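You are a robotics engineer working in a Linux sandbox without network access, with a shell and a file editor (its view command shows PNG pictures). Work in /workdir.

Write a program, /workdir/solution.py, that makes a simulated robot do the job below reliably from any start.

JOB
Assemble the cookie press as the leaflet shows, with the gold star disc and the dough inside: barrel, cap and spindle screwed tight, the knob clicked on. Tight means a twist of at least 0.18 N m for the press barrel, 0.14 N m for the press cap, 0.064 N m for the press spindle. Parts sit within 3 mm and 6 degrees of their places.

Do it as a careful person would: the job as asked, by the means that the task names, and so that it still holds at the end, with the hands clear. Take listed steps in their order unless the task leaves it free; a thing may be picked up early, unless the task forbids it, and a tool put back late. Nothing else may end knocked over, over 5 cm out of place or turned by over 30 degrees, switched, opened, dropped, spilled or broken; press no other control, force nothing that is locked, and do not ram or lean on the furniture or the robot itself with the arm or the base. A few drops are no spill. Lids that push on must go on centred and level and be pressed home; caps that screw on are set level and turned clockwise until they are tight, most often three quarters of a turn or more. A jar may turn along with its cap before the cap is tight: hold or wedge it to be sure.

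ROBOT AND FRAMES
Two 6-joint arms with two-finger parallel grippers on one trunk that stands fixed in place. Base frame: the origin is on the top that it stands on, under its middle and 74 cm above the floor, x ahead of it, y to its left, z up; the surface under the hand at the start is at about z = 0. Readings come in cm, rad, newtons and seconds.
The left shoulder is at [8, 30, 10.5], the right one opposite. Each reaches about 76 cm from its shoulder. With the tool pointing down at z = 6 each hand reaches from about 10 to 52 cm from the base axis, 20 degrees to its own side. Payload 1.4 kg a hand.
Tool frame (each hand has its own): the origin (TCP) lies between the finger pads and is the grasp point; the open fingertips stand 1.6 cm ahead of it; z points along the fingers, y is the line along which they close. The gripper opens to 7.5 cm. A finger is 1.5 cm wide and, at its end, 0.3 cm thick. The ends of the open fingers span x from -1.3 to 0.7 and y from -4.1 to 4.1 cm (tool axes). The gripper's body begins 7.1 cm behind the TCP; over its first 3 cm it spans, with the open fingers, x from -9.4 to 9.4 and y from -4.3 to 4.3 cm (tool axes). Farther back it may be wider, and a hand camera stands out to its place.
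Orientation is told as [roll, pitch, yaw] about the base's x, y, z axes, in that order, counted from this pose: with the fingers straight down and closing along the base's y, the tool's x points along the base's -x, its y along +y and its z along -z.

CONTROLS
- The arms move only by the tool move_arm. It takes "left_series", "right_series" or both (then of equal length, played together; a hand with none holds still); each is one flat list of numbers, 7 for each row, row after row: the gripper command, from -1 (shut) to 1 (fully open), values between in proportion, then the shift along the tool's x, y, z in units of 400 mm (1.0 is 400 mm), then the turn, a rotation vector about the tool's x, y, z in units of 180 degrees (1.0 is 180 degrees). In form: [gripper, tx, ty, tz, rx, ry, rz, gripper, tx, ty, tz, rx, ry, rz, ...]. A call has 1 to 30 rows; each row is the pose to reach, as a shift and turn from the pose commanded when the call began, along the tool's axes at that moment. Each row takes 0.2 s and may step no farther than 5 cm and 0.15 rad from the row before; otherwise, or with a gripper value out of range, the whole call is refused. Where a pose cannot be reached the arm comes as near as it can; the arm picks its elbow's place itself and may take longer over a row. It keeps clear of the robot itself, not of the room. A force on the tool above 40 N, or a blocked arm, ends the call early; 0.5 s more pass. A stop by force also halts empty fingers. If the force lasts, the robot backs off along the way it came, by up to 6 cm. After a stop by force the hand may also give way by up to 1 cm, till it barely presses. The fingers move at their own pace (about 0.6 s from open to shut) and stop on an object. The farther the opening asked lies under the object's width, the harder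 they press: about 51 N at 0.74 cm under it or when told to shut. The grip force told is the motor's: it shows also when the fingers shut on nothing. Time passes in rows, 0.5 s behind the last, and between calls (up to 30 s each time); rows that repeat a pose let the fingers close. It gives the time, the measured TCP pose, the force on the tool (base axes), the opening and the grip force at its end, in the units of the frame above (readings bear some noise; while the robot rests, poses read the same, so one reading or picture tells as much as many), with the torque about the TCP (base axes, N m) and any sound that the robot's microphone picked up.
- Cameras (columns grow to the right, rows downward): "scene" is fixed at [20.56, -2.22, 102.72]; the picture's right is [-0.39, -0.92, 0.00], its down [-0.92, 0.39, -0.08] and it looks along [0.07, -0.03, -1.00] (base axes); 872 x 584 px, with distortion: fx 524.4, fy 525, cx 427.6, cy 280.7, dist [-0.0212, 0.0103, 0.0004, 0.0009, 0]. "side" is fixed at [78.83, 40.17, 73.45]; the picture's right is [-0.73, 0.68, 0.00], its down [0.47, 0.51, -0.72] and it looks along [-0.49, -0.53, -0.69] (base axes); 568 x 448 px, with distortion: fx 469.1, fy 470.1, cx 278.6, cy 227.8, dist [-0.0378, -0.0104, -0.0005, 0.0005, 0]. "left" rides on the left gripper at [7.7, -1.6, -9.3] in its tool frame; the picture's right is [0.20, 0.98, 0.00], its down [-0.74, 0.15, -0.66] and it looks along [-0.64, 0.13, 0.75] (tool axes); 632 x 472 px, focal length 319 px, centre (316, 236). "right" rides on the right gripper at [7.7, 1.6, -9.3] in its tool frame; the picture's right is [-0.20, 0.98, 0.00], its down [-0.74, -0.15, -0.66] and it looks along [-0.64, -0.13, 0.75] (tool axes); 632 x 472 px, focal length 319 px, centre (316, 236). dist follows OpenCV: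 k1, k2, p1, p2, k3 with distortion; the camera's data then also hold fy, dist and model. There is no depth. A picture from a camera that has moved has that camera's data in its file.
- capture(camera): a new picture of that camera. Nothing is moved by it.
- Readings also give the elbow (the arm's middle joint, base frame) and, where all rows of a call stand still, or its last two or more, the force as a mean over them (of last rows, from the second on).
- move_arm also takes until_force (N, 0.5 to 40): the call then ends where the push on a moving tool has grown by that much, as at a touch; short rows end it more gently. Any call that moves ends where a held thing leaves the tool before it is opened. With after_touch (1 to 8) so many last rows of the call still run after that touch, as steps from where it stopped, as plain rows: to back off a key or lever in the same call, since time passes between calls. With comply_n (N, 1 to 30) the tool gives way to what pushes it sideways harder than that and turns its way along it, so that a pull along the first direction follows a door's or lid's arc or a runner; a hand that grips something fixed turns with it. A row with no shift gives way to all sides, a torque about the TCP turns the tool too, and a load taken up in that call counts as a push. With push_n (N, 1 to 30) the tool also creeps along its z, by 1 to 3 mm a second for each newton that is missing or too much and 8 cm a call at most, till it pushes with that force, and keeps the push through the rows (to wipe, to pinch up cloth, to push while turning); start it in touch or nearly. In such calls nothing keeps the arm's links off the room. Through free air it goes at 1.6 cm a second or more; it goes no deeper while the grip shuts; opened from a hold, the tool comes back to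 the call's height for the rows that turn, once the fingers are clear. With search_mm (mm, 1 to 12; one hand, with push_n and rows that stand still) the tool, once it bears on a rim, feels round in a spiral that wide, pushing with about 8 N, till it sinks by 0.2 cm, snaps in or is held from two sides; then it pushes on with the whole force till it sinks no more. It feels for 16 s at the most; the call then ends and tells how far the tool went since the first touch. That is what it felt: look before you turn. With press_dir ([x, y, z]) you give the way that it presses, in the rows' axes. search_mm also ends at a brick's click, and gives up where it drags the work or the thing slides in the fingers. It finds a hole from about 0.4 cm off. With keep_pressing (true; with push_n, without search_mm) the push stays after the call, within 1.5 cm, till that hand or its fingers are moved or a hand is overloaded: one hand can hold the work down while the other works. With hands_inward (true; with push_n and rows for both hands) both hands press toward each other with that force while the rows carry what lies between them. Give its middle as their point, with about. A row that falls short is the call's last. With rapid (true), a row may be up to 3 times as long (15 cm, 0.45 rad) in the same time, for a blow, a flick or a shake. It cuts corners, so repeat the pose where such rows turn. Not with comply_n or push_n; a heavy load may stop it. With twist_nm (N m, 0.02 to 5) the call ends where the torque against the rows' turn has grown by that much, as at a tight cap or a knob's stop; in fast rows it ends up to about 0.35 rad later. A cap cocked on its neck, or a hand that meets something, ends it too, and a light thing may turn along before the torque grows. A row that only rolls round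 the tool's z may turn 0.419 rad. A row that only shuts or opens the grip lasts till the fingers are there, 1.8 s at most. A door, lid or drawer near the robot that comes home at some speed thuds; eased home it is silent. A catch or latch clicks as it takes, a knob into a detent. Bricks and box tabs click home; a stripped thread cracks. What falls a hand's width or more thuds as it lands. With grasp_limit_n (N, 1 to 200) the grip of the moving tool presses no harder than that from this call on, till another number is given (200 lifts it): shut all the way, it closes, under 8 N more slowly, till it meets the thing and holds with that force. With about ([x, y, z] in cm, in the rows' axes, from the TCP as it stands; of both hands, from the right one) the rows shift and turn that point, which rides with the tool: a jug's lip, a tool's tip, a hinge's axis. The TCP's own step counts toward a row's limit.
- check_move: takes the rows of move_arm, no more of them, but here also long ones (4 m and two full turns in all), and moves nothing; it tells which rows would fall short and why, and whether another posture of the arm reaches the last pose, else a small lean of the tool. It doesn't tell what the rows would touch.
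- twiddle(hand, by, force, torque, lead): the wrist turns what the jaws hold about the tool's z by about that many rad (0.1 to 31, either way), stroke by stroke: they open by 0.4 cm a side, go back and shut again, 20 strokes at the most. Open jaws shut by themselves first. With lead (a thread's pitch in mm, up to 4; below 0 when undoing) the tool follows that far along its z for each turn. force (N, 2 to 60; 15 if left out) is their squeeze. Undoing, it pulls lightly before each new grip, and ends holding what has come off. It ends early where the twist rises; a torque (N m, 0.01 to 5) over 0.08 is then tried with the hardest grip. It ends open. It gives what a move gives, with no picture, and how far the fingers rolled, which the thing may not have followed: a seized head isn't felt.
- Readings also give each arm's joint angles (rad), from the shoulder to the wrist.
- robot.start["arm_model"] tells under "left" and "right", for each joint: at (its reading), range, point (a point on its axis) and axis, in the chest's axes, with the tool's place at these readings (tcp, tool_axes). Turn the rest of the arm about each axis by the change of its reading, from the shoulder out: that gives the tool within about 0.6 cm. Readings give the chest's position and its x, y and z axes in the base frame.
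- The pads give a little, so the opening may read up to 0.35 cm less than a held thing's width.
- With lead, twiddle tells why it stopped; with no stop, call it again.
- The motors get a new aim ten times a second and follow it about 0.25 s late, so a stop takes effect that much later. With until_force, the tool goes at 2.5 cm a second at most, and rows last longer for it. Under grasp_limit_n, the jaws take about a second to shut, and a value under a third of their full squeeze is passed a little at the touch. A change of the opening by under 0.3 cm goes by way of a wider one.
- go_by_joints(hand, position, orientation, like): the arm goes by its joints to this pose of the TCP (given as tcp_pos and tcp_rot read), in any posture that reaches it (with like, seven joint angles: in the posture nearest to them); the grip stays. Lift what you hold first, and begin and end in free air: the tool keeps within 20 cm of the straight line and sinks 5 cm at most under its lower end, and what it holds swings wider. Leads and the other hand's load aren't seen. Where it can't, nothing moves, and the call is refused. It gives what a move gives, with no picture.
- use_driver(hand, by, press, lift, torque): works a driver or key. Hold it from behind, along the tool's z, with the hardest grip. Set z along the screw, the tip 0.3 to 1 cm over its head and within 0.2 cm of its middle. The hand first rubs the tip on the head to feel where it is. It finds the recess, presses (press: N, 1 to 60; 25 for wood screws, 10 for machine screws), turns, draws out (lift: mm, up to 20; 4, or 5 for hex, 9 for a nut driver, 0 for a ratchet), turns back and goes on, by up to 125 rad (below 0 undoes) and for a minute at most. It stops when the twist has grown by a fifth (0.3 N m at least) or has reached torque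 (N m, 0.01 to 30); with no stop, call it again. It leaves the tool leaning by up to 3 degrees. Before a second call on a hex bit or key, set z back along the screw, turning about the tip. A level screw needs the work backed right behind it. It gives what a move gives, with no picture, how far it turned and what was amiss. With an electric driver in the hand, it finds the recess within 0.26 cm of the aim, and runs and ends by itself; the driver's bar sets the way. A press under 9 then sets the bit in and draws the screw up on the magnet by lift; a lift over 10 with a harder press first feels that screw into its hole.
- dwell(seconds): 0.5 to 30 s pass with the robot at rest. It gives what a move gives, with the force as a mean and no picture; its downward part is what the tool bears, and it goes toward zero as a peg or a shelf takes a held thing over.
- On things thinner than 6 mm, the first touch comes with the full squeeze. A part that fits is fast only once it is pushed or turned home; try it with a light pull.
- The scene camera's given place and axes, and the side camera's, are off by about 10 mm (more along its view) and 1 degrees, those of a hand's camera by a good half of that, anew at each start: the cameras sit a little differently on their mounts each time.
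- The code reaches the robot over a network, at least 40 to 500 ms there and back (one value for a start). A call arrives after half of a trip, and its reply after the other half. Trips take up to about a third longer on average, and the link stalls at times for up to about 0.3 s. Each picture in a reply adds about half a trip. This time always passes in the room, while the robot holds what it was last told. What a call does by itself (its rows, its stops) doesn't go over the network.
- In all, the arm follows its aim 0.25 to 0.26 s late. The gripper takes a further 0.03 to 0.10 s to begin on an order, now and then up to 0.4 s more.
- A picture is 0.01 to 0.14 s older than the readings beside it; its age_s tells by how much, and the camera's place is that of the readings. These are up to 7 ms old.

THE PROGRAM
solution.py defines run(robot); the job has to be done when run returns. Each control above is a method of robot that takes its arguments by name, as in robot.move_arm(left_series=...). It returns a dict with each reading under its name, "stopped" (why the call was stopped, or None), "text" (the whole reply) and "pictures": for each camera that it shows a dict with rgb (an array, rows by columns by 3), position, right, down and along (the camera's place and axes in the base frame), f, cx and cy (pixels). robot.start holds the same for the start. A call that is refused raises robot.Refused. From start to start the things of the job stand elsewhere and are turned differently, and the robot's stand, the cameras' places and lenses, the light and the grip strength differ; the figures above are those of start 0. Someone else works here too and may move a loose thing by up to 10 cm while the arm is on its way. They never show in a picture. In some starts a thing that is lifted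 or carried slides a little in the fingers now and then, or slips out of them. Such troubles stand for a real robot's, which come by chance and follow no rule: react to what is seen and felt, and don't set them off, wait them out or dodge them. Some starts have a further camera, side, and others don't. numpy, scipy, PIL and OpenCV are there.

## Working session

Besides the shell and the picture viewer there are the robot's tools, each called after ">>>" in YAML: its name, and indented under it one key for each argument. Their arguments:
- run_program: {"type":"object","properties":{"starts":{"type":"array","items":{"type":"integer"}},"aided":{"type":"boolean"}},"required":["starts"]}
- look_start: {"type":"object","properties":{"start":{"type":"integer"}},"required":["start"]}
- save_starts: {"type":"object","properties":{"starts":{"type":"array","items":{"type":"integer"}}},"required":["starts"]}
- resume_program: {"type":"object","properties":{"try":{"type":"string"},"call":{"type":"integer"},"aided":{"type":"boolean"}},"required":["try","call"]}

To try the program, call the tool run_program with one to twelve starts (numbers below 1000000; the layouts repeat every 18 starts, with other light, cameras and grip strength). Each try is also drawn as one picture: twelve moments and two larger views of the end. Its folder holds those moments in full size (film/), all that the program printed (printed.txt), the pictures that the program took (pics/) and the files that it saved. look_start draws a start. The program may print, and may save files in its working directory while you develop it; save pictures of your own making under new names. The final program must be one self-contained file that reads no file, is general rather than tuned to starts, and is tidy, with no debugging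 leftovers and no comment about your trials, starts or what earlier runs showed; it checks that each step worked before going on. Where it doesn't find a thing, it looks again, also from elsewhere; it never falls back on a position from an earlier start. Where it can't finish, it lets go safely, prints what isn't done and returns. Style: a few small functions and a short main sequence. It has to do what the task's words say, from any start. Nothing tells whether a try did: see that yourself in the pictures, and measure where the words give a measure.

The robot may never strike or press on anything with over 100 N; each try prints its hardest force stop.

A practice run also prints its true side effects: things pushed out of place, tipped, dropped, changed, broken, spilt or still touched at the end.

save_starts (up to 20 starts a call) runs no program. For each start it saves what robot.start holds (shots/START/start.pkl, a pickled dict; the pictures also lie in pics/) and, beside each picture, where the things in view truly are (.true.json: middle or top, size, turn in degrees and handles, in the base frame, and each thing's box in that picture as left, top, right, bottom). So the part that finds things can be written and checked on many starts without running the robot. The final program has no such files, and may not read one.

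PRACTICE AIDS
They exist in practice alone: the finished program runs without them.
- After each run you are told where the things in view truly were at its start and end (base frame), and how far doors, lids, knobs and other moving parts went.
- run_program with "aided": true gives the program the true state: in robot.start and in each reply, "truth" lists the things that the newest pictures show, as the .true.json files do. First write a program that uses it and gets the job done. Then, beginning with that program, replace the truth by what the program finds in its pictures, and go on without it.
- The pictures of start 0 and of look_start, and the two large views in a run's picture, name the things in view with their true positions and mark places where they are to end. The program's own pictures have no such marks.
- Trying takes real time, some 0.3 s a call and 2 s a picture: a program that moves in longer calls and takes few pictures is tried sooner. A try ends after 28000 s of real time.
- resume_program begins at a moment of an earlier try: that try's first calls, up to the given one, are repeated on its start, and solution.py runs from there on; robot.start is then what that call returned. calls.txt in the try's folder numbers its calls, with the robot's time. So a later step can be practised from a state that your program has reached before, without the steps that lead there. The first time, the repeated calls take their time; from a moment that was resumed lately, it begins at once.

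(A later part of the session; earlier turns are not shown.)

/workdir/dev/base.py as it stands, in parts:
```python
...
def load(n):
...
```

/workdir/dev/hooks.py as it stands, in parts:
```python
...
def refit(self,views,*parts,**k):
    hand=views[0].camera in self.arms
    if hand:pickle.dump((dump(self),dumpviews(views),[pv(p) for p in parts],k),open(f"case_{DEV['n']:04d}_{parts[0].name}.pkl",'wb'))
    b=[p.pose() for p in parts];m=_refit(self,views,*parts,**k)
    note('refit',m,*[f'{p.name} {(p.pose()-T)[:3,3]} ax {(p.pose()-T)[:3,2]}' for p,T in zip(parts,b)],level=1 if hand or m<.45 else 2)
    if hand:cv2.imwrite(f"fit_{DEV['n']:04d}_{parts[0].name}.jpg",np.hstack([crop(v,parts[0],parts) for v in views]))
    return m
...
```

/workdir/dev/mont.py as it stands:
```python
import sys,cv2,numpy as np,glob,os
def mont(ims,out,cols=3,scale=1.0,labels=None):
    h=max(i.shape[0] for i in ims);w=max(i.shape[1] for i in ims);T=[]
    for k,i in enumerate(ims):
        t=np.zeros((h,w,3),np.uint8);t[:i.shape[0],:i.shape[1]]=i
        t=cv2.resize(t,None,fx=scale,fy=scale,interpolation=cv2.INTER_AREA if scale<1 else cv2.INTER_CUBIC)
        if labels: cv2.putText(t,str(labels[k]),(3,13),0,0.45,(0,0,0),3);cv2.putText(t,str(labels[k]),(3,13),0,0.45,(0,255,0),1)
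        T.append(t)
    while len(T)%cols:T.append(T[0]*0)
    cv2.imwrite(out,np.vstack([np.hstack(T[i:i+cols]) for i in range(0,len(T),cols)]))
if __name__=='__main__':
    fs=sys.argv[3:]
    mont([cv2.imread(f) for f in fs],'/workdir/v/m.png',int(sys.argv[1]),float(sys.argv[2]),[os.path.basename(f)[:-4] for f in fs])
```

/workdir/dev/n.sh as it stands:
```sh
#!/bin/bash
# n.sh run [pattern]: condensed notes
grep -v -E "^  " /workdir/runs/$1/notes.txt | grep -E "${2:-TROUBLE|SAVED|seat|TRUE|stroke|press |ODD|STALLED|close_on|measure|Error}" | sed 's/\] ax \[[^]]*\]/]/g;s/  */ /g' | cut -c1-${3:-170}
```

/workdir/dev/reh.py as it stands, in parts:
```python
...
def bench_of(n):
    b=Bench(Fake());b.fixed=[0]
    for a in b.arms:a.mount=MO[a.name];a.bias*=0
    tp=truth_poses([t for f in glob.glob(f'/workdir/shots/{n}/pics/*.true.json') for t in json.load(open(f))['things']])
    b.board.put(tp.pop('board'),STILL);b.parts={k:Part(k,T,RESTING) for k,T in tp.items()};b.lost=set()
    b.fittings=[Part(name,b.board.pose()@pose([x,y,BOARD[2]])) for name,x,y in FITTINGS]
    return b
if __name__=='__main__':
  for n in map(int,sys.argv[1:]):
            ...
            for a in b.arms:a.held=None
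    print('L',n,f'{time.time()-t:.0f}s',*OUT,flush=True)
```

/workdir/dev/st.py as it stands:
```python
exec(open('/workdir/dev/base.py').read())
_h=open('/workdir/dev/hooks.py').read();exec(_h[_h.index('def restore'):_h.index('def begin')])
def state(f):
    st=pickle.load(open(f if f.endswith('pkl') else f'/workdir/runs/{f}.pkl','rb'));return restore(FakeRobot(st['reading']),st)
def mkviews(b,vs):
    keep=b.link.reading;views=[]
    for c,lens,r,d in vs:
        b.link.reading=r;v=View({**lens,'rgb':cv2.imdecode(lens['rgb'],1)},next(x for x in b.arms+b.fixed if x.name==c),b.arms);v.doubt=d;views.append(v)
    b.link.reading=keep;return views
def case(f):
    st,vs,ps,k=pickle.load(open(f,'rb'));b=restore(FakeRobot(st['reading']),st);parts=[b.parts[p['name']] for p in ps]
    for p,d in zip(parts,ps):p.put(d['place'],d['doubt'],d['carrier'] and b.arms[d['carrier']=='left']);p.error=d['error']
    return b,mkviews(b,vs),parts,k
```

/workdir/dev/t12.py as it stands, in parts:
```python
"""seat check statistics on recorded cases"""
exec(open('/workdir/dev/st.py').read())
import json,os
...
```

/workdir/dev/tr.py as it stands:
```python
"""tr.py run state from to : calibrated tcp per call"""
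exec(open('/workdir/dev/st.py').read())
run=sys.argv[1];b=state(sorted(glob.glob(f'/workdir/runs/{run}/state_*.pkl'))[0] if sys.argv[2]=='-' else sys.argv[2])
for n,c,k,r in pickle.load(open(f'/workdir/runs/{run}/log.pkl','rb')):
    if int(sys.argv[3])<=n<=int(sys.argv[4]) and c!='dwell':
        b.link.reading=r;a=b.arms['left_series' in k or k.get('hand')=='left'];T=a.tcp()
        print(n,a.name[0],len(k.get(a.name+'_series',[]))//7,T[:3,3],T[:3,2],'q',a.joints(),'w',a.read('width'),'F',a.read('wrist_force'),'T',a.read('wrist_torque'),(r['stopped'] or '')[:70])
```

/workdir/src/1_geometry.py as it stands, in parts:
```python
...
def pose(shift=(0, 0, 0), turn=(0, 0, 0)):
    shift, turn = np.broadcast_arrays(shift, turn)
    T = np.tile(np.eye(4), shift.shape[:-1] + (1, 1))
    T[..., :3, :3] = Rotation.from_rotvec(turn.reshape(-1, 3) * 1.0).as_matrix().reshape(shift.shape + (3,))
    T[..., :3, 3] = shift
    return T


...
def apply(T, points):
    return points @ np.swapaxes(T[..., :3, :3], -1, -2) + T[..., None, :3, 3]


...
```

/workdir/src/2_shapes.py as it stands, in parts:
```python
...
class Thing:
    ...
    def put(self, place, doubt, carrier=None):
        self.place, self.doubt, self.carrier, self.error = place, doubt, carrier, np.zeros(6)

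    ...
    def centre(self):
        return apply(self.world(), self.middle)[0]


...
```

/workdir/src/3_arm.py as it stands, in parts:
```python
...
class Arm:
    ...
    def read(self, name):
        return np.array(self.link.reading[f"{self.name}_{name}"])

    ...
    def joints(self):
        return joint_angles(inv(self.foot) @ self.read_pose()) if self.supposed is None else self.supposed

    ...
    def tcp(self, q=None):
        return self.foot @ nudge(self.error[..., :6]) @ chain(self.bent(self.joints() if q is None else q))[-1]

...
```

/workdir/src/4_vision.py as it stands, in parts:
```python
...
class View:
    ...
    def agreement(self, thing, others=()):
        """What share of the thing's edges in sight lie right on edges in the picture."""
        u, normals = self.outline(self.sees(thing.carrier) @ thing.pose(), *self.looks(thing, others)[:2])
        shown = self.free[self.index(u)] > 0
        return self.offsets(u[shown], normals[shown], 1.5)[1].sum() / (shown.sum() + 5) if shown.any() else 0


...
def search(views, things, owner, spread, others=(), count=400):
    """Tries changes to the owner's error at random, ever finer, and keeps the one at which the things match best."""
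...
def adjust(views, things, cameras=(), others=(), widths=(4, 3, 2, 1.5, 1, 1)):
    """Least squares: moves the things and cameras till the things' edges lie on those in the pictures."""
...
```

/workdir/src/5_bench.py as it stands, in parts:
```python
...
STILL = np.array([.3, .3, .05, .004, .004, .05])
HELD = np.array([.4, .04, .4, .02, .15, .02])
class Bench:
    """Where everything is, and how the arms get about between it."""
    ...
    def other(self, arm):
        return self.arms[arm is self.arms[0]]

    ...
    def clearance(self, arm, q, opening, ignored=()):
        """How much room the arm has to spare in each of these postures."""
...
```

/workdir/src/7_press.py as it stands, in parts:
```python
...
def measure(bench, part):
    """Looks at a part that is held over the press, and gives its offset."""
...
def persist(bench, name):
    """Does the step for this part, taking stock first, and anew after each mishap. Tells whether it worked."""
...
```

View /workdir/runs/033_start27/film.png

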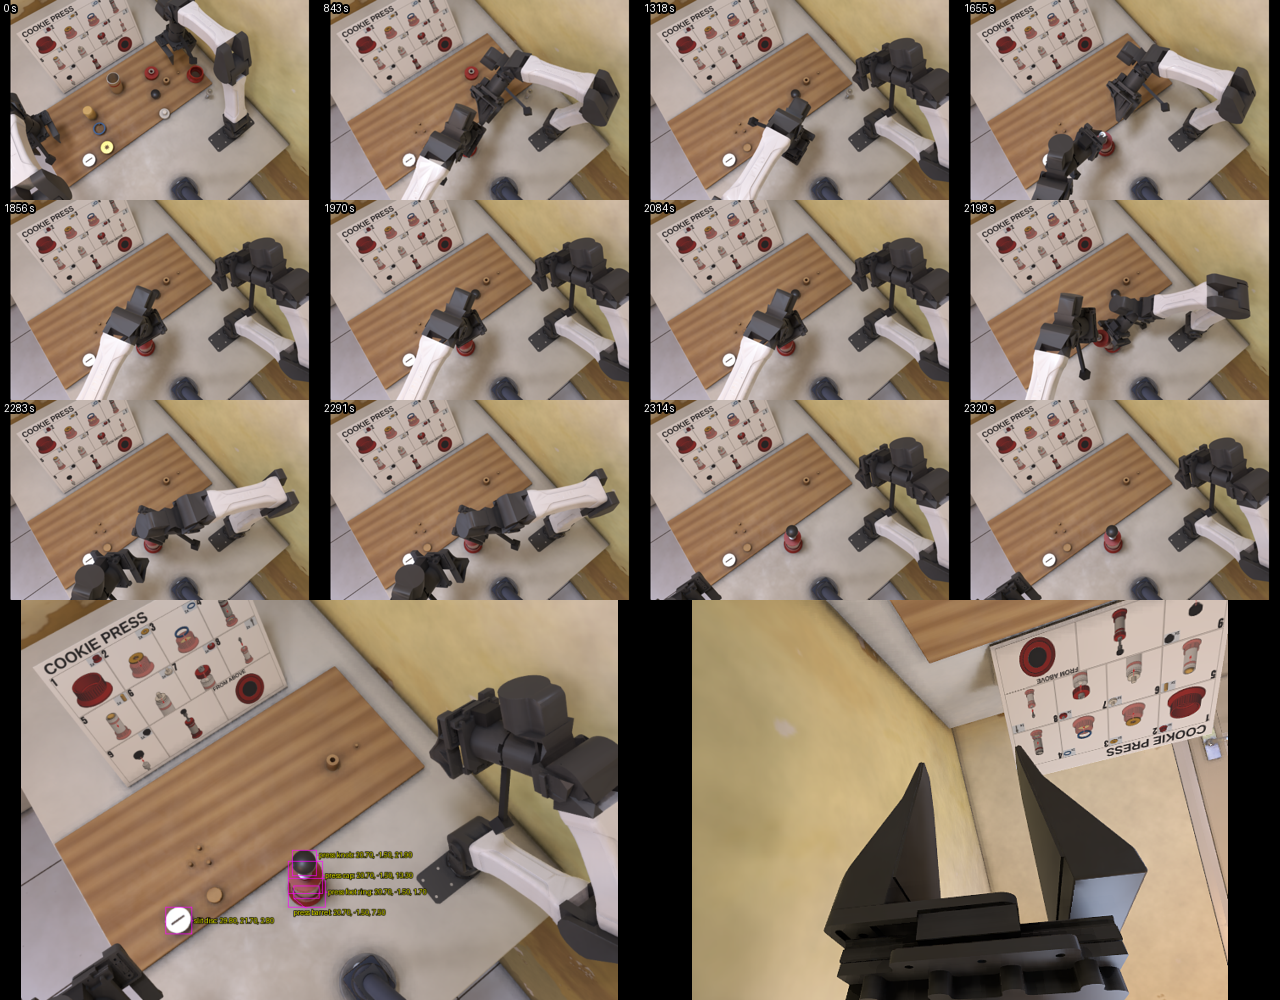

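```bash
cd /workdir && dev/n.sh 033_start27 "TRUE|stroke|measure|SAVED" | sed -n '/SAVED cap_on/,$p' | sed 's/^\[\([0-9]*\) [0-9]*s\]/\1/;s/TRUE //;s/, / /g' | awk '{ if ($2=="stroke" || $2=="measure") printf "%s | ", $0; else print $0 }' | cut -c1-220
```

```text
628 SAVED cap_on
646 stroke 0.05 F [-0.3 0.1 11.9] off [ 0.07 0.04 -0.34] turned 2.99 w 5.72 | 648 foot [20.9 1.2 1.7] t0 y97; cap [21.0 1.2 14.1] t0 y122;
658 stroke 0.07 F [-1.5 0.1 10.2] off [-0.12 0.01 -0.19] turned 2.99 w 5.8 | 660 foot [21.0 1.3 1.7] t0 y96; cap [21.0 1.3 13.9] t0 y-66;
670 stroke 0.06 F [-0.5 -0.7 10.7] off [-0.13 -0.06 -0.15] turned 2.99 w 5.77 | 672 foot [21.0 1.2 1.7] t0 y96; cap [21.0 1.1 13.8] t0 y104;
682 stroke 0.03 F [ 0.1 -1.1 10.7] off [-0.01 0.12 -0.35] turned 2.99 w 5.72 | 684 foot [21.1 1.3 1.7] t0 y94; cap [21.1 1.3 13.6] t0 y-84;
694 stroke 0.02 F [-0.2 0.6 8.6] off [-0.07 0.04 -0.24] turned 2.99 w 5.81 | 696 foot [21.2 1.5 1.7] t0 y91; cap [21.2 1.4 13.5] t0 y88;
706 stroke 0.12 F [ 0.8 -1. 11.5] off [ 0.11 0.06 -0.14] turned 3.01 w 5.79 | 708 foot [21.6 1.6 1.7] t0 y53; cap [21.6 1.6 13.3] t0 y-99;
718 stroke 0.13 F [ 1. -1.8 11.6] off [-0.12 -0.24 -0.22] turned 3.00 w 5.8 | 720 foot [21.8 1.5 1.7] t0 y-132; cap [21.8 1.5 13.3] t0 y73;
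733 foot [21.8 1.5 1.7] t0 y-131; cap [21.8 1.5 13.3] t0 y73;
739 SAVED cap_down
767 ODD {'stopped': 'stopped in row 10 (left hand): the torque grew by the amount asked; the commanded pose is now the measured one'}
767 stroke -0.06 F [0.2 0.7 1.2] off [-0.19 0.05 0.06] turned 0.15 w 5.77 | 769 foot [22.1 2.4 2.9] t22 y-132; cap [24.0 6.2 13.7] t22 y64;
786 SAVED spindle0
805 measure [ 1.15 15.46 0.07] | 806 foot [21.7 1.6 1.7] t0 y-132; spindle [21.2 2.1 19.6] t3 y135;
812 measure [ 0.06 14.64 0.03] | 813 foot [21.6 1.6 1.7] t0 y-132; spindle [21.5 1.6 18.9] t0 y136;
818 measure [ 0.07 14.67 0.04] | 819 foot [21.5 1.6 1.7] t0 y-131; spindle [21.5 1.5 18.9] t0 y136;
829 foot [21.6 1.6 1.7] t0 y-131; spindle [21.6 1.6 18.9] t0 y136;
836 SAVED spindle_on
853 stroke 0.11 F [-3. 1.1 9.5] off [-0.04 0.04 -0.14] turned 1.21 w 2.17 | 855 foot [21.6 1.6 1.7] t0 y-131; cap [21.6 1.6 13.3] t0 y64; spindle [21.5 1.6 18.8] t0 y67;
863 stroke 0.06 F [-0.3 -2.4 12.4] off [-0.01 0.09 -0.32] turned 1.21 w 2.17 | 865 foot [21.6 1.6 1.7] t0 y-131; cap [21.6 1.6 13.3] t0 y64; spindle [21.6 1.6 18.8] t0 y-1;
873 stroke 0.05 F [-1.2 -1.4 11.9] off [ 0.04 0.06 -0.21] turned 1.21 w 2.21 | 875 foot [21.6 1.6 1.7] t0 y-131; cap [21.6 1.6 13.3] t0 y64; spindle [21.6 1.6 18.7] t0 y-71;
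883 stroke 0.08 F [-0.9 -0.2 11.7] off [ 0.03 0.01 -0.17] turned 1.21 w 2.17 | 885 foot [21.6 1.6 1.7] t0 y-131; cap [21.6 1.6 13.3] t0 y64; spindle [21.6 1.6 18.6] t0 y-141;
893 stroke 0.02 F [-1.5 1.9 8.7] off [-0. 0.05 -0.29] turned 1.21 w 2.18 | 895 foot [21.5 1.6 1.7] t0 y-131; cap [21.5 1.6 13.3] t0 y64; spindle [21.6 1.6 18.5] t0 y151;
903 stroke 0.07 F [ 0.3 -0.5 11.6] off [ 0.01 -0.07 -0.18] turned 1.21 w 2.18 | 905 foot [21.5 1.6 1.7] t0 y-131; cap [21.5 1.6 13.3] t0 y64; spindle [21.6 1.6 18.5] t0 y81;
913 stroke 0.02 F [ 0.5 -1.3 13.7] off [-0.05 0.09 -0.14] turned 1.21 w 2.17 | 915 foot [21.5 1.6 1.7] t0 y-132; cap [21.5 1.6 13.3] t0 y64; spindle [21.5 1.6 18.4] t0 y11;
923 stroke 0.06 F [-0.2 -1.4 12.1] off [ 0.08 0.14 -0.32] turned 1.21 w 2.2 | 925 foot [21.5 1.6 1.7] t0 y-132; cap [21.5 1.6 13.3] t0 y64; spindle [21.5 1.6 18.3] t0 y-58;
933 stroke 0.04 F [-0.6 -0.1 10.5] off [ 0.02 0.01 -0.26] turned 1.21 w 2.19 | 935 foot [21.5 1.6 1.7] t0 y-132; cap [21.5 1.6 13.3] t0 y64; spindle [21.5 1.6 18.2] t0 y-127;
943 stroke 0.07 F [-0.9 0.6 10.3] off [ 0.05 0.15 -0.2 ] turned 1.21 w 2.18 | 945 foot [21.5 1.6 1.7] t0 y-132; cap [21.5 1.6 13.3] t0 y64; spindle [21.5 1.6 18.1] t0 y163;
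953 stroke 0.08 F [ 0.8 -1.2 12.2] off [ 0.03 0.08 -0.21] turned 1.20 w 2.16 | 955 foot [21.5 1.6 1.7] t0 y-132; cap [21.5 1.6 13.3] t0 y64; spindle [21.5 1.6 18.1] t0 y95;
963 stroke 0.04 F [-0.6 -0.2 10.1] off [ 0.05 0.11 -0.23] turned 1.20 w 2.21 | 965 foot [21.5 1.6 1.7] t0 y-132; cap [21.5 1.6 13.3] t0 y64; spindle [21.5 1.6 18.0] t0 y26;
973 stroke 0.04 F [-1. -0.1 9.9] off [-0.03 0.03 -0.15] turned 1.20 w 2.19 | 975 foot [21.5 1.6 1.7] t0 y-132; cap [21.5 1.6 13.3] t0 y64; spindle [21.5 1.6 17.9] t0 y-43;
983 stroke 0.04 F [0.2 1.5 9.4] off [-0.03 0.1 -0.27] turned 1.20 w 2.18 | 985 foot [21.5 1.6 1.7] t0 y-132; cap [21.5 1.6 13.3] t0 y64; spindle [21.5 1.6 17.8] t0 y-112;
993 stroke 0.02 F [0.5 0.3 9.7] off [-0.03 -0.03 -0.27] turned 1.21 w 2.18 | 995 foot [21.5 1.5 1.7] t0 y-132; cap [21.5 1.5 13.3] t0 y64; spindle [21.5 1.5 17.8] t0 y179;
1003 stroke 0.05 F [ 0.1 0.2 10.6] off [ 0.03 0.09 -0.28] turned 1.21 w 2.2 | 1005 foot [21.5 1.5 1.7] t0 y-132; cap [21.5 1.6 13.3] t0 y63; spindle [21.5 1.6 17.7] t0 y109;
1013 stroke 0.02 F [ 2.2 -0.2 12. ] off [-0.03 0.1 -0.12] turned 1.21 w 2.17 | 1015 foot [21.5 1.5 1.7] t0 y-133; cap [21.5 1.5 13.3] t0 y63; spindle [21.4 1.5 17.6] t0 y40;
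1023 stroke 0.02 F [ 0.6 0.8 11.7] off [-0.07 0.01 -0.29] turned 1.20 w 2.17 | 1025 foot [21.5 1.5 1.7] t1 y-133; cap [21.4 1.4 13.4] t1 y63; spindle [21.3 1.4 17.6] t1 y-28;
1033 stroke 0.05 F [0.1 0.9 9.3] off [-0.04 0.08 -0.17] turned 1.20 w 2.19 | 1035 foot [21.5 1.4 1.7] t0 y-133; cap [21.4 1.4 13.3] t0 y63; spindle [21.4 1.4 17.5] t1 y-97;
1043 stroke 0.03 F [ 0.1 0. 11.4] off [ 0.01 0.09 -0.16] turned 1.20 w 2.18 | 1045 foot [21.5 1.4 1.7] t0 y-134; cap [21.4 1.4 13.3] t0 y62; spindle [21.4 1.4 17.4] t1 y-167;
1053 stroke 0.11 F [ 0.2 -0.5 9.8] off [ 0.08 -0.64 -0.13] turned 1.20 w 2.2 | 1055 foot [21.6 0.3 1.7] t1 y-153; cap [21.4 0.4 13.4] t1 y43; spindle [21.4 0.4 17.4] t1 y124;
1063 stroke 0.21 F [-0.9 -2.8 10.7] off [-0.38 -1.25 -0.23] turned 1.20 w 2.2 | 1065 foot [20.8 -1.5 1.7] t0 y150; cap [20.8 -1.5 13.3] t0 y-14; spindle [20.8 -1.5 17.3] t0 y57;
1076 foot [20.8 -1.5 1.7] t0 y150; spindle [20.8 -1.5 17.3] t0 y57;
1082 SAVED spindle_down
1106 ODD {'stopped': 'stopped in row 4 (left hand): the torque grew by the amount asked; the commanded pose is now the measured one'}
1106 stroke -0.05 F [-0.1 0.6 0.2] off [-0.22 -0.11 0.03] turned 0.00 w 2.15 | 1108 foot [21.1 -1.0 2.7] t17 y152; cap [22.7 2.0 13.8] t17 y-13; spindle [23.3 3.1 17.6] t17 y59;
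1123 SAVED knob0
1140 measure [ 0.47 22.46 0.06] | 1141 foot [20.7 -1.5 1.7] t0 y151; knob [21.0 -1.2 23.8] t5 y-69;
1147 measure [ 0.04 22.13 0.01] | 1148 foot [20.7 -1.5 1.7] t0 y151; knob [20.8 -1.5 23.5] t1 y-69;
1153 measure [ 0.05 21.06 0.01] | 1154 foot [20.7 -1.5 1.7] t0 y151; knob [20.7 -1.5 22.5] t1 y-69;
1156 foot [20.7 -1.5 1.7] t0 y151; spindle [20.6 -1.5 17.3] t0 y58; knob [20.6 -1.4 21.9] t1 y-69;
1158 foot [20.7 -1.5 1.7] t0 y150; spindle [20.7 -1.5 17.3] t0 y58; knob [20.6 -1.4 21.9] t1 y-70;
1160 foot [20.7 -1.5 1.7] t0 y150; spindle [20.7 -1.5 17.3] t0 y58; knob [20.7 -1.5 21.9] t0 y-70;
1162 foot [20.7 -1.5 1.7] t0 y150; spindle [20.7 -1.5 17.3] t0 y58; knob [20.7 -1.5 21.9] t0 y-70;
1164 foot [20.7 -1.5 1.7] t0 y150; spindle [20.7 -1.5 17.3] t0 y58; knob [20.7 -1.5 21.9] t0 y-70;
1166 foot [20.7 -1.5 1.7] t0 y150; spindle [20.7 -1.5 17.3] t0 y58; knob [20.7 -1.5 21.9] t0 y-70;
1178 foot [20.7 -1.5 1.7] t0 y151; knob [20.7 -1.5 21.9] t0 y-70;
1185 foot [20.7 -1.5 1.7] t0 y151; cap [20.7 -1.5 13.3] t0 y-14; slit disc [29.8 21.7 2.8] t0 y-90; knob [20.7 -1.5 21.9] t0 y-70; barrel [20.7 -1.5
```

```bash
cd /workdir && sed -n '/SAVED spindle0/,/SAVED spindle_on/p' runs/033_start27/notes.txt | grep -v "^  " | cut -c1-190; python3 dev/tr.py 033_start27 - 800 818; python3 dev/mont.py 2 0.8 runs/033_start27/fit_079*spindle.jpg runs/033_start27/fit_08[01]*spindle.jpg runs/033_start27/fit_1075* 
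```

```text
[786 1925s] SAVED spindle0
[786 1926s] plan spindle goal 0 of 7 1.54
[786 1926s] close_on spindle left 1.54 lean 65.00 h 6.50 [ 22.26 -30.81   4.29]
[791 1937s] fits [0.57 1.5  0.62 1.53 0.61 1.53]
[791 1937s] refit 1.53 spindle [-0.18 -0.1  -0.12] ax [-0.  0. -0.]
[796 1946s]  width 2.21 miss [-0.04  0.04 -0.07] bias [ 0.13 -3.93  2.25 -2.66 -2.45 -0.04]
[799 1949s] fits [0.5  0.77]
[799 1949s] refit 0.77 spindle [-0.02 -0.06  0.06] ax [ 0.    0.01 -0.01]
[805 1965s] fits [0.38 0.41 0.44 0.72 0.42 0.74]
[805 1965s] refit 0.72 spindle [ 0.3  -0.04 -0.53] ax [-0.01  0.01  0.03] foot [0.16 0.04 0.1 ] ax [-0.01 -0.   -0.  ]
[805 1965s] measure [ 1.15 15.46  0.07]
[806 1968s] TRUE foot [21.7, 1.6, 1.7] t0 y-132; spindle [21.2, 2.1, 19.6] t3 y135;
[812 1990s] fits [0.46 0.74 0.54 0.7  0.53 0.72]
[812 1990s] refit 0.70 spindle [-0.13  0.07  0.37] ax [ 0.02 -0.01 -0.05] foot [-0.09 -0.04  0.15] ax [-0.01 -0.   -0.  ]
[812 1990s] measure [ 0.06 14.64  0.03]
[813 1994s] TRUE foot [21.6, 1.6, 1.7] t0 y-132; spindle [21.5, 1.6, 18.9] t0 y136;
[818 2010s] fits [0.5  0.75 0.56 0.75 0.55 0.75]
[818 2010s] refit 0.75 spindle [-0.1   0.03  0.16] ax [ 0.01 -0.   -0.03] foot [-0.02 -0.01  0.14] ax [-0.01 -0.01 -0.  ]
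[818 2010s] measure [ 0.07 14.67  0.04]
[819 2017s] TRUE foot [21.5, 1.6, 1.7] t0 y-131; spindle [21.5, 1.5, 18.9] t0 y136;
[828 2031s] fits [0.51 1.23]
[828 2031s] refit 1.23 foot [-0.03  0.04 -0.03] ax [0.   0.01 0.  ]
[828 2031s] seat spindle [ 0.14 14.66  0.01] [0.77 0.26 0.85]
[829 2033s] TRUE foot [21.6, 1.6, 1.7] t0 y-131; spindle [21.6, 1.6, 18.9] t0 y136;
[836 2039s] SAVED spindle_on
800 l 19 [20.55  2.92 22.56] [ 0.16 -0.88 -0.46] q [-0.85 -0.56  0.36 -0.88 -0.51 -0.2 ] w 2.2 F [ 0.5 -1.   0.8] T [ 0.03  0.04 -0.02] 
801 r 14 [21.87 -7.49 20.99] [-0.17  0.87 -0.46] q [ 0.37 -0.16  0.2  -0.38  1.07 -0.25] w 6.95 F [ 0.  -1.4  1.4] T [-0.01 -0.01  0.01] 
802 r 1 [21.92 -7.47 20.89] [-0.17  0.87 -0.45] q [ 0.37 -0.16  0.2  -0.38  1.07 -0.25] w 7.48 F [-0.3  0.5 -0.4] T [-0.06 -0.01 -0.01] 
807 l 15 [20.77  2.56 21.77] [ 0.17 -0.89 -0.42] q [-0.85 -0.58  0.43 -0.98 -0.51 -0.2 ] w 2.19 F [-0.5 -0.4 -0.3] T [0.05 0.08 0.06] 
808 l 15 [20.82  2.51 21.8 ] [ 0.17 -0.89 -0.42] q [-0.85 -0.58  0.43 -0.98 -0.51 -0.2 ] w 2.19 F [ 0.7 -0.8 -2.2] T [ 0.04  0.03 -0.04] 
809 l 15 [20.75  2.48 21.81] [ 0.17 -0.89 -0.42] q [-0.85 -0.58  0.43 -0.98 -0.51 -0.2 ] w 2.19 F [ 0.6 -0.9 -1.6] T [-0.08  0.06 -0.01] 
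814 l 13 [20.67  2.35 21.8 ] [ 0.16 -0.88 -0.45] q [-0.87 -0.55  0.39 -0.94 -0.49 -0.21] w 2.19 F [-0.2 -0.3 -0.4] T [-0.12  0.07 -0.02] 
815 l 2 [20.7   2.36 21.83] [ 0.16 -0.88 -0.45] q [-0.86 -0.55  0.4  -0.94 -0.5  -0.21] w 2.19 F [0.9 0.1 0.1] T [0.03 0.04 0.  ] 
```

View /workdir/v/m.png

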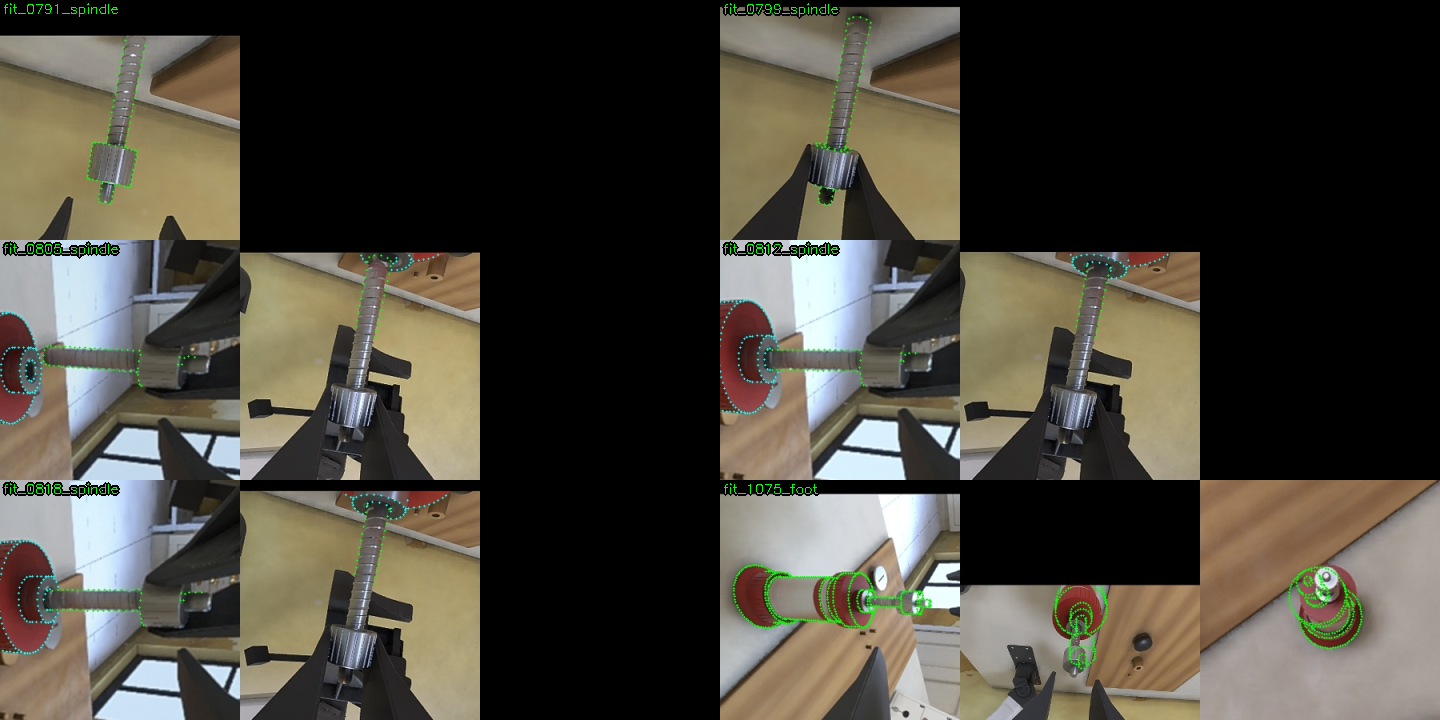

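```bash
cd /workdir && cat > dev/t13.py <<'E'
"""measure() variants on recorded cases"""
exec(open('/workdir/dev/st.py').read())
import re,os
def cases(pat):
    for run in sorted(glob.glob(pat)):
        if not os.path.exists(run+'/notes.txt'):continue
        txt=open(run+'/notes.txt').read()
        for n,a,name,c in re.findall(r'\[(\d+) \d+s\] measure.*\n.*TRUE foot (\[.*?\]).*?; (\w+) (\[.*?\])',txt):
            f=f'{run}/case_{int(n):04d}_{name}.pkl'
            if os.path.exists(f) and pickle.load(open(f,'rb'))[2][0]['carrier']:yield f,np.subtract(eval(c),eval(a))
def v0(b,views,part,press):b.refit(views,part,press)
def v1(b,views,part,press,D=np.array([.4,.4,.3,.01,.01,.01]),k=2):
    own=views[part.carrier is b.arms[1]];other=views[part.carrier is b.arms[0]];other.doubt=other.doubt*k
    b.refit([own],part);part.put(part.pose(),HELD,part.carrier);press.put(press.pose(),D)
    search([other],[part],other,np.diag(other.doubt*.5),[press],150)
    search(views,[press],press,np.diag(D*.7),[part],150)
    adjust(views,[part,press])
def v2(b,views,part,press,D=np.array([.4,.4,.3,.01,.01,.01])):
    global STILL
    views[part.carrier is b.arms[0]].doubt*=2;keep,STILL=STILL,D;b.refit(views,part,press);STILL=keep
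if __name__=='__main__':
  for v in sys.argv[2:]:
    E=[];t=time.time();bad=[]
    for f,true in cases(sys.argv[1]):
        b,views,(part,press),k=case(f);eval(v)(b,views,part,press)
        e=part.centre()-apply(press.pose(),1.7*Z)[0]-true;a=np.mean([x.agreement(p,[part,press]) for x in views for p in(part,press)]);E.append((norm(e[:2]),abs(e[2]),a))
        if norm(e)>.22 or part.name=='spindle':bad.append(f'{f[5:-4]} {e} a{a:.2f}')
    print(v,len(E),'mean',np.mean(E,0).round(3).tolist(),'max',np.max(E,0),f'{time.time()-t:.0f}s',*bad,sep=' ',flush=True)
E
python3 dev/t13.py 'runs/03[123]*' v0 > /tmp/a.txt & python3 dev/t13.py 'runs/03[123]*' v1 v2; wait; cat /tmp/a.txt
```

```text
v1 56 mean [0.094, 0.07, 0.609] max [0.27 0.18 0.72] 32s 032_start18/case_0118_disc [ 0.15  0.11 -0.14] a0.62 032_start20/case_0126_disc [ 0.06  0.15 -0.18] a0.54 032_start27/case_0143_disc [ 0.16  0.15 -0.14] a0.61 032_start27/case_0149_disc [ 0.19  0.12 -0.13] a0.62 033_start27/case_0805_spindle [-0.12 -0.25  0.17] a0.51 033_start27/case_0812_spindle [-0.02 -0.16  0.11] a0.46 033_start27/case_0818_spindle [-0.16 -0.16  0.12] a0.47
v2 56 mean [0.086, 0.078, 0.611] max [0.2  0.87 0.72] 35s 032_start20/case_0126_disc [ 0.06  0.15 -0.19] a0.54 032_start27/case_0143_disc [ 0.12  0.15 -0.13] a0.60 032_start27/case_0149_disc [ 0.17  0.11 -0.11] a0.62 033_start27/case_0805_spindle [-0.03 -0.06 -0.87] a0.48 033_start27/case_0812_spindle [-0.02 -0.    0.04] a0.55 033_start27/case_0818_spindle [-0.13  0.02  0.01] a0.57
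v0 56 mean [0.078, 0.062, 0.606] max [0.21 0.17 0.71] 30s 032_start18/case_0118_disc [ 0.15  0.1  -0.14] a0.62 032_start20/case_0126_disc [ 0.05  0.15 -0.16] a0.53 032_start27/case_0143_disc [ 0.12  0.15 -0.11] a0.60 032_start27/case_0149_disc [ 0.17  0.11 -0.1 ] a0.61 033_start27/case_0805_spindle [-0.08  0.01  0.17] a0.53 033_start27/case_0812_spindle [-0.02 -0.    0.03] a0.51 033_start27/case_0818_spindle [-0.21  0.04 -0.01] a0.49
```

```bash
cd /workdir && cat dev/t11.py; cat > /tmp/a.py <<'E'
import sys;sys.argv=['x']
exec(open('/workdir/dev/reh.py').read())
b=bench_of(3);persist(b,'foot')
_t=Bench.travel
def travel(s,arm,*goals):
    try:_t(s,arm,*goals)
    except Trouble:
        ends=np.array([arm.joints(),*goals]);print(arm.name,ends,s.clearance(arm,ends,7.5),arm.tcp(ends)[:,:3,3],arm.tcp(ends)[:,:3,2],s.other(arm).tcp()[:3,3]);raise SystemExit
Bench.travel=travel
persist(b,'disc');persist(b,'seal')
E
python3 /tmp/a.py
```

```text
from base import *
import base
from multiprocessing import Pool
def one(n):
    cams,views,th=loadcal(n);t0=time.time();ref=[inv(v.sees(None)) for v in views];Q=np.array([[.9,.3,0,.2,0,0],[1,.3,0,-.3,0,1.5]]);rt=[cams[s].tcp(Q*cams[s].mirror) for s in('right','left')]
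    for c in cams.values():c.error=c.error*0
    b=Bench.__new__(Bench);b.board=Board();b.arms=[cams['right'],cams['left']];b.fixed=[cams[c] for c in('scene','side') if c in cams];b.parts,b.fittings,b.lost={},[],set();out=[];M={}
    def note(*a,**k):
        if a[0]=='seek':M[a[1]]=a[2]
        if a[0]=='learned':
            G=th['board'].pose()@inv(b.board.pose());d=np.array([unpose(inv(r)@G@inv(v.sees(None))) for r,v in zip(ref,views)])
            o=f"{n} {time.time()-t0:.0f}s views {a[1]}/{len(views)} agree {a[2].min():.2f} {a[2].mean():.2f} cam {norm(d[2:,:3],axis=1).max():.2f} {57*norm(d[2:,3:],axis=1).max():.2f} ve {max(norm(v.error/v.doubt) for v in views):.1f} tcp {np.array([norm((G@cams[s].tcp(Q*cams[s].mirror)-r)[:,:3,3],axis=1).max() for s,r in zip(('right','left'),rt)])} lost {b.lost or ''}"
            for k,p in b.parts.items():
                e=norm(apply(G,p.centre())-th[k].centre());tl=abs(np.arccos(p.pose()[2,2].clip(-1,1))-np.arccos(th[k].pose()[2,2].clip(-1,1)))*57
                if e>.25 or tl>3 or M[k]<.65:o+=f' {k} m{M[k]:.2f} e{e:.2f} t{tl:.0f}'
            out.append(o)
    base.note=note;b.learn(views);print('\n'.join(out),flush=True)
with Pool(2) as p:p.map(one,[int(x) for x in sys.argv[1:]] or STARTS,1)
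right [[-0.   -0.82 -0.01 -0.02 -0.   -0.  ]
 [ 2.14  0.01  0.75 -0.21 -0.9   0.6 ]
 [ 2.24  0.19  0.55  0.12 -0.78  0.77]] [2.43 0.83 1.75] [[ 21.   -30.    28.  ]
 [ 13.17 -14.2    8.02]
 [ 10.27 -13.12  10.58]] [[ 0.75 -0.   -0.66]
 [ 0.83  0.16 -0.53]
 [ 0.89  0.01 -0.46]] [ 19.92 -12.79   6.08]
```

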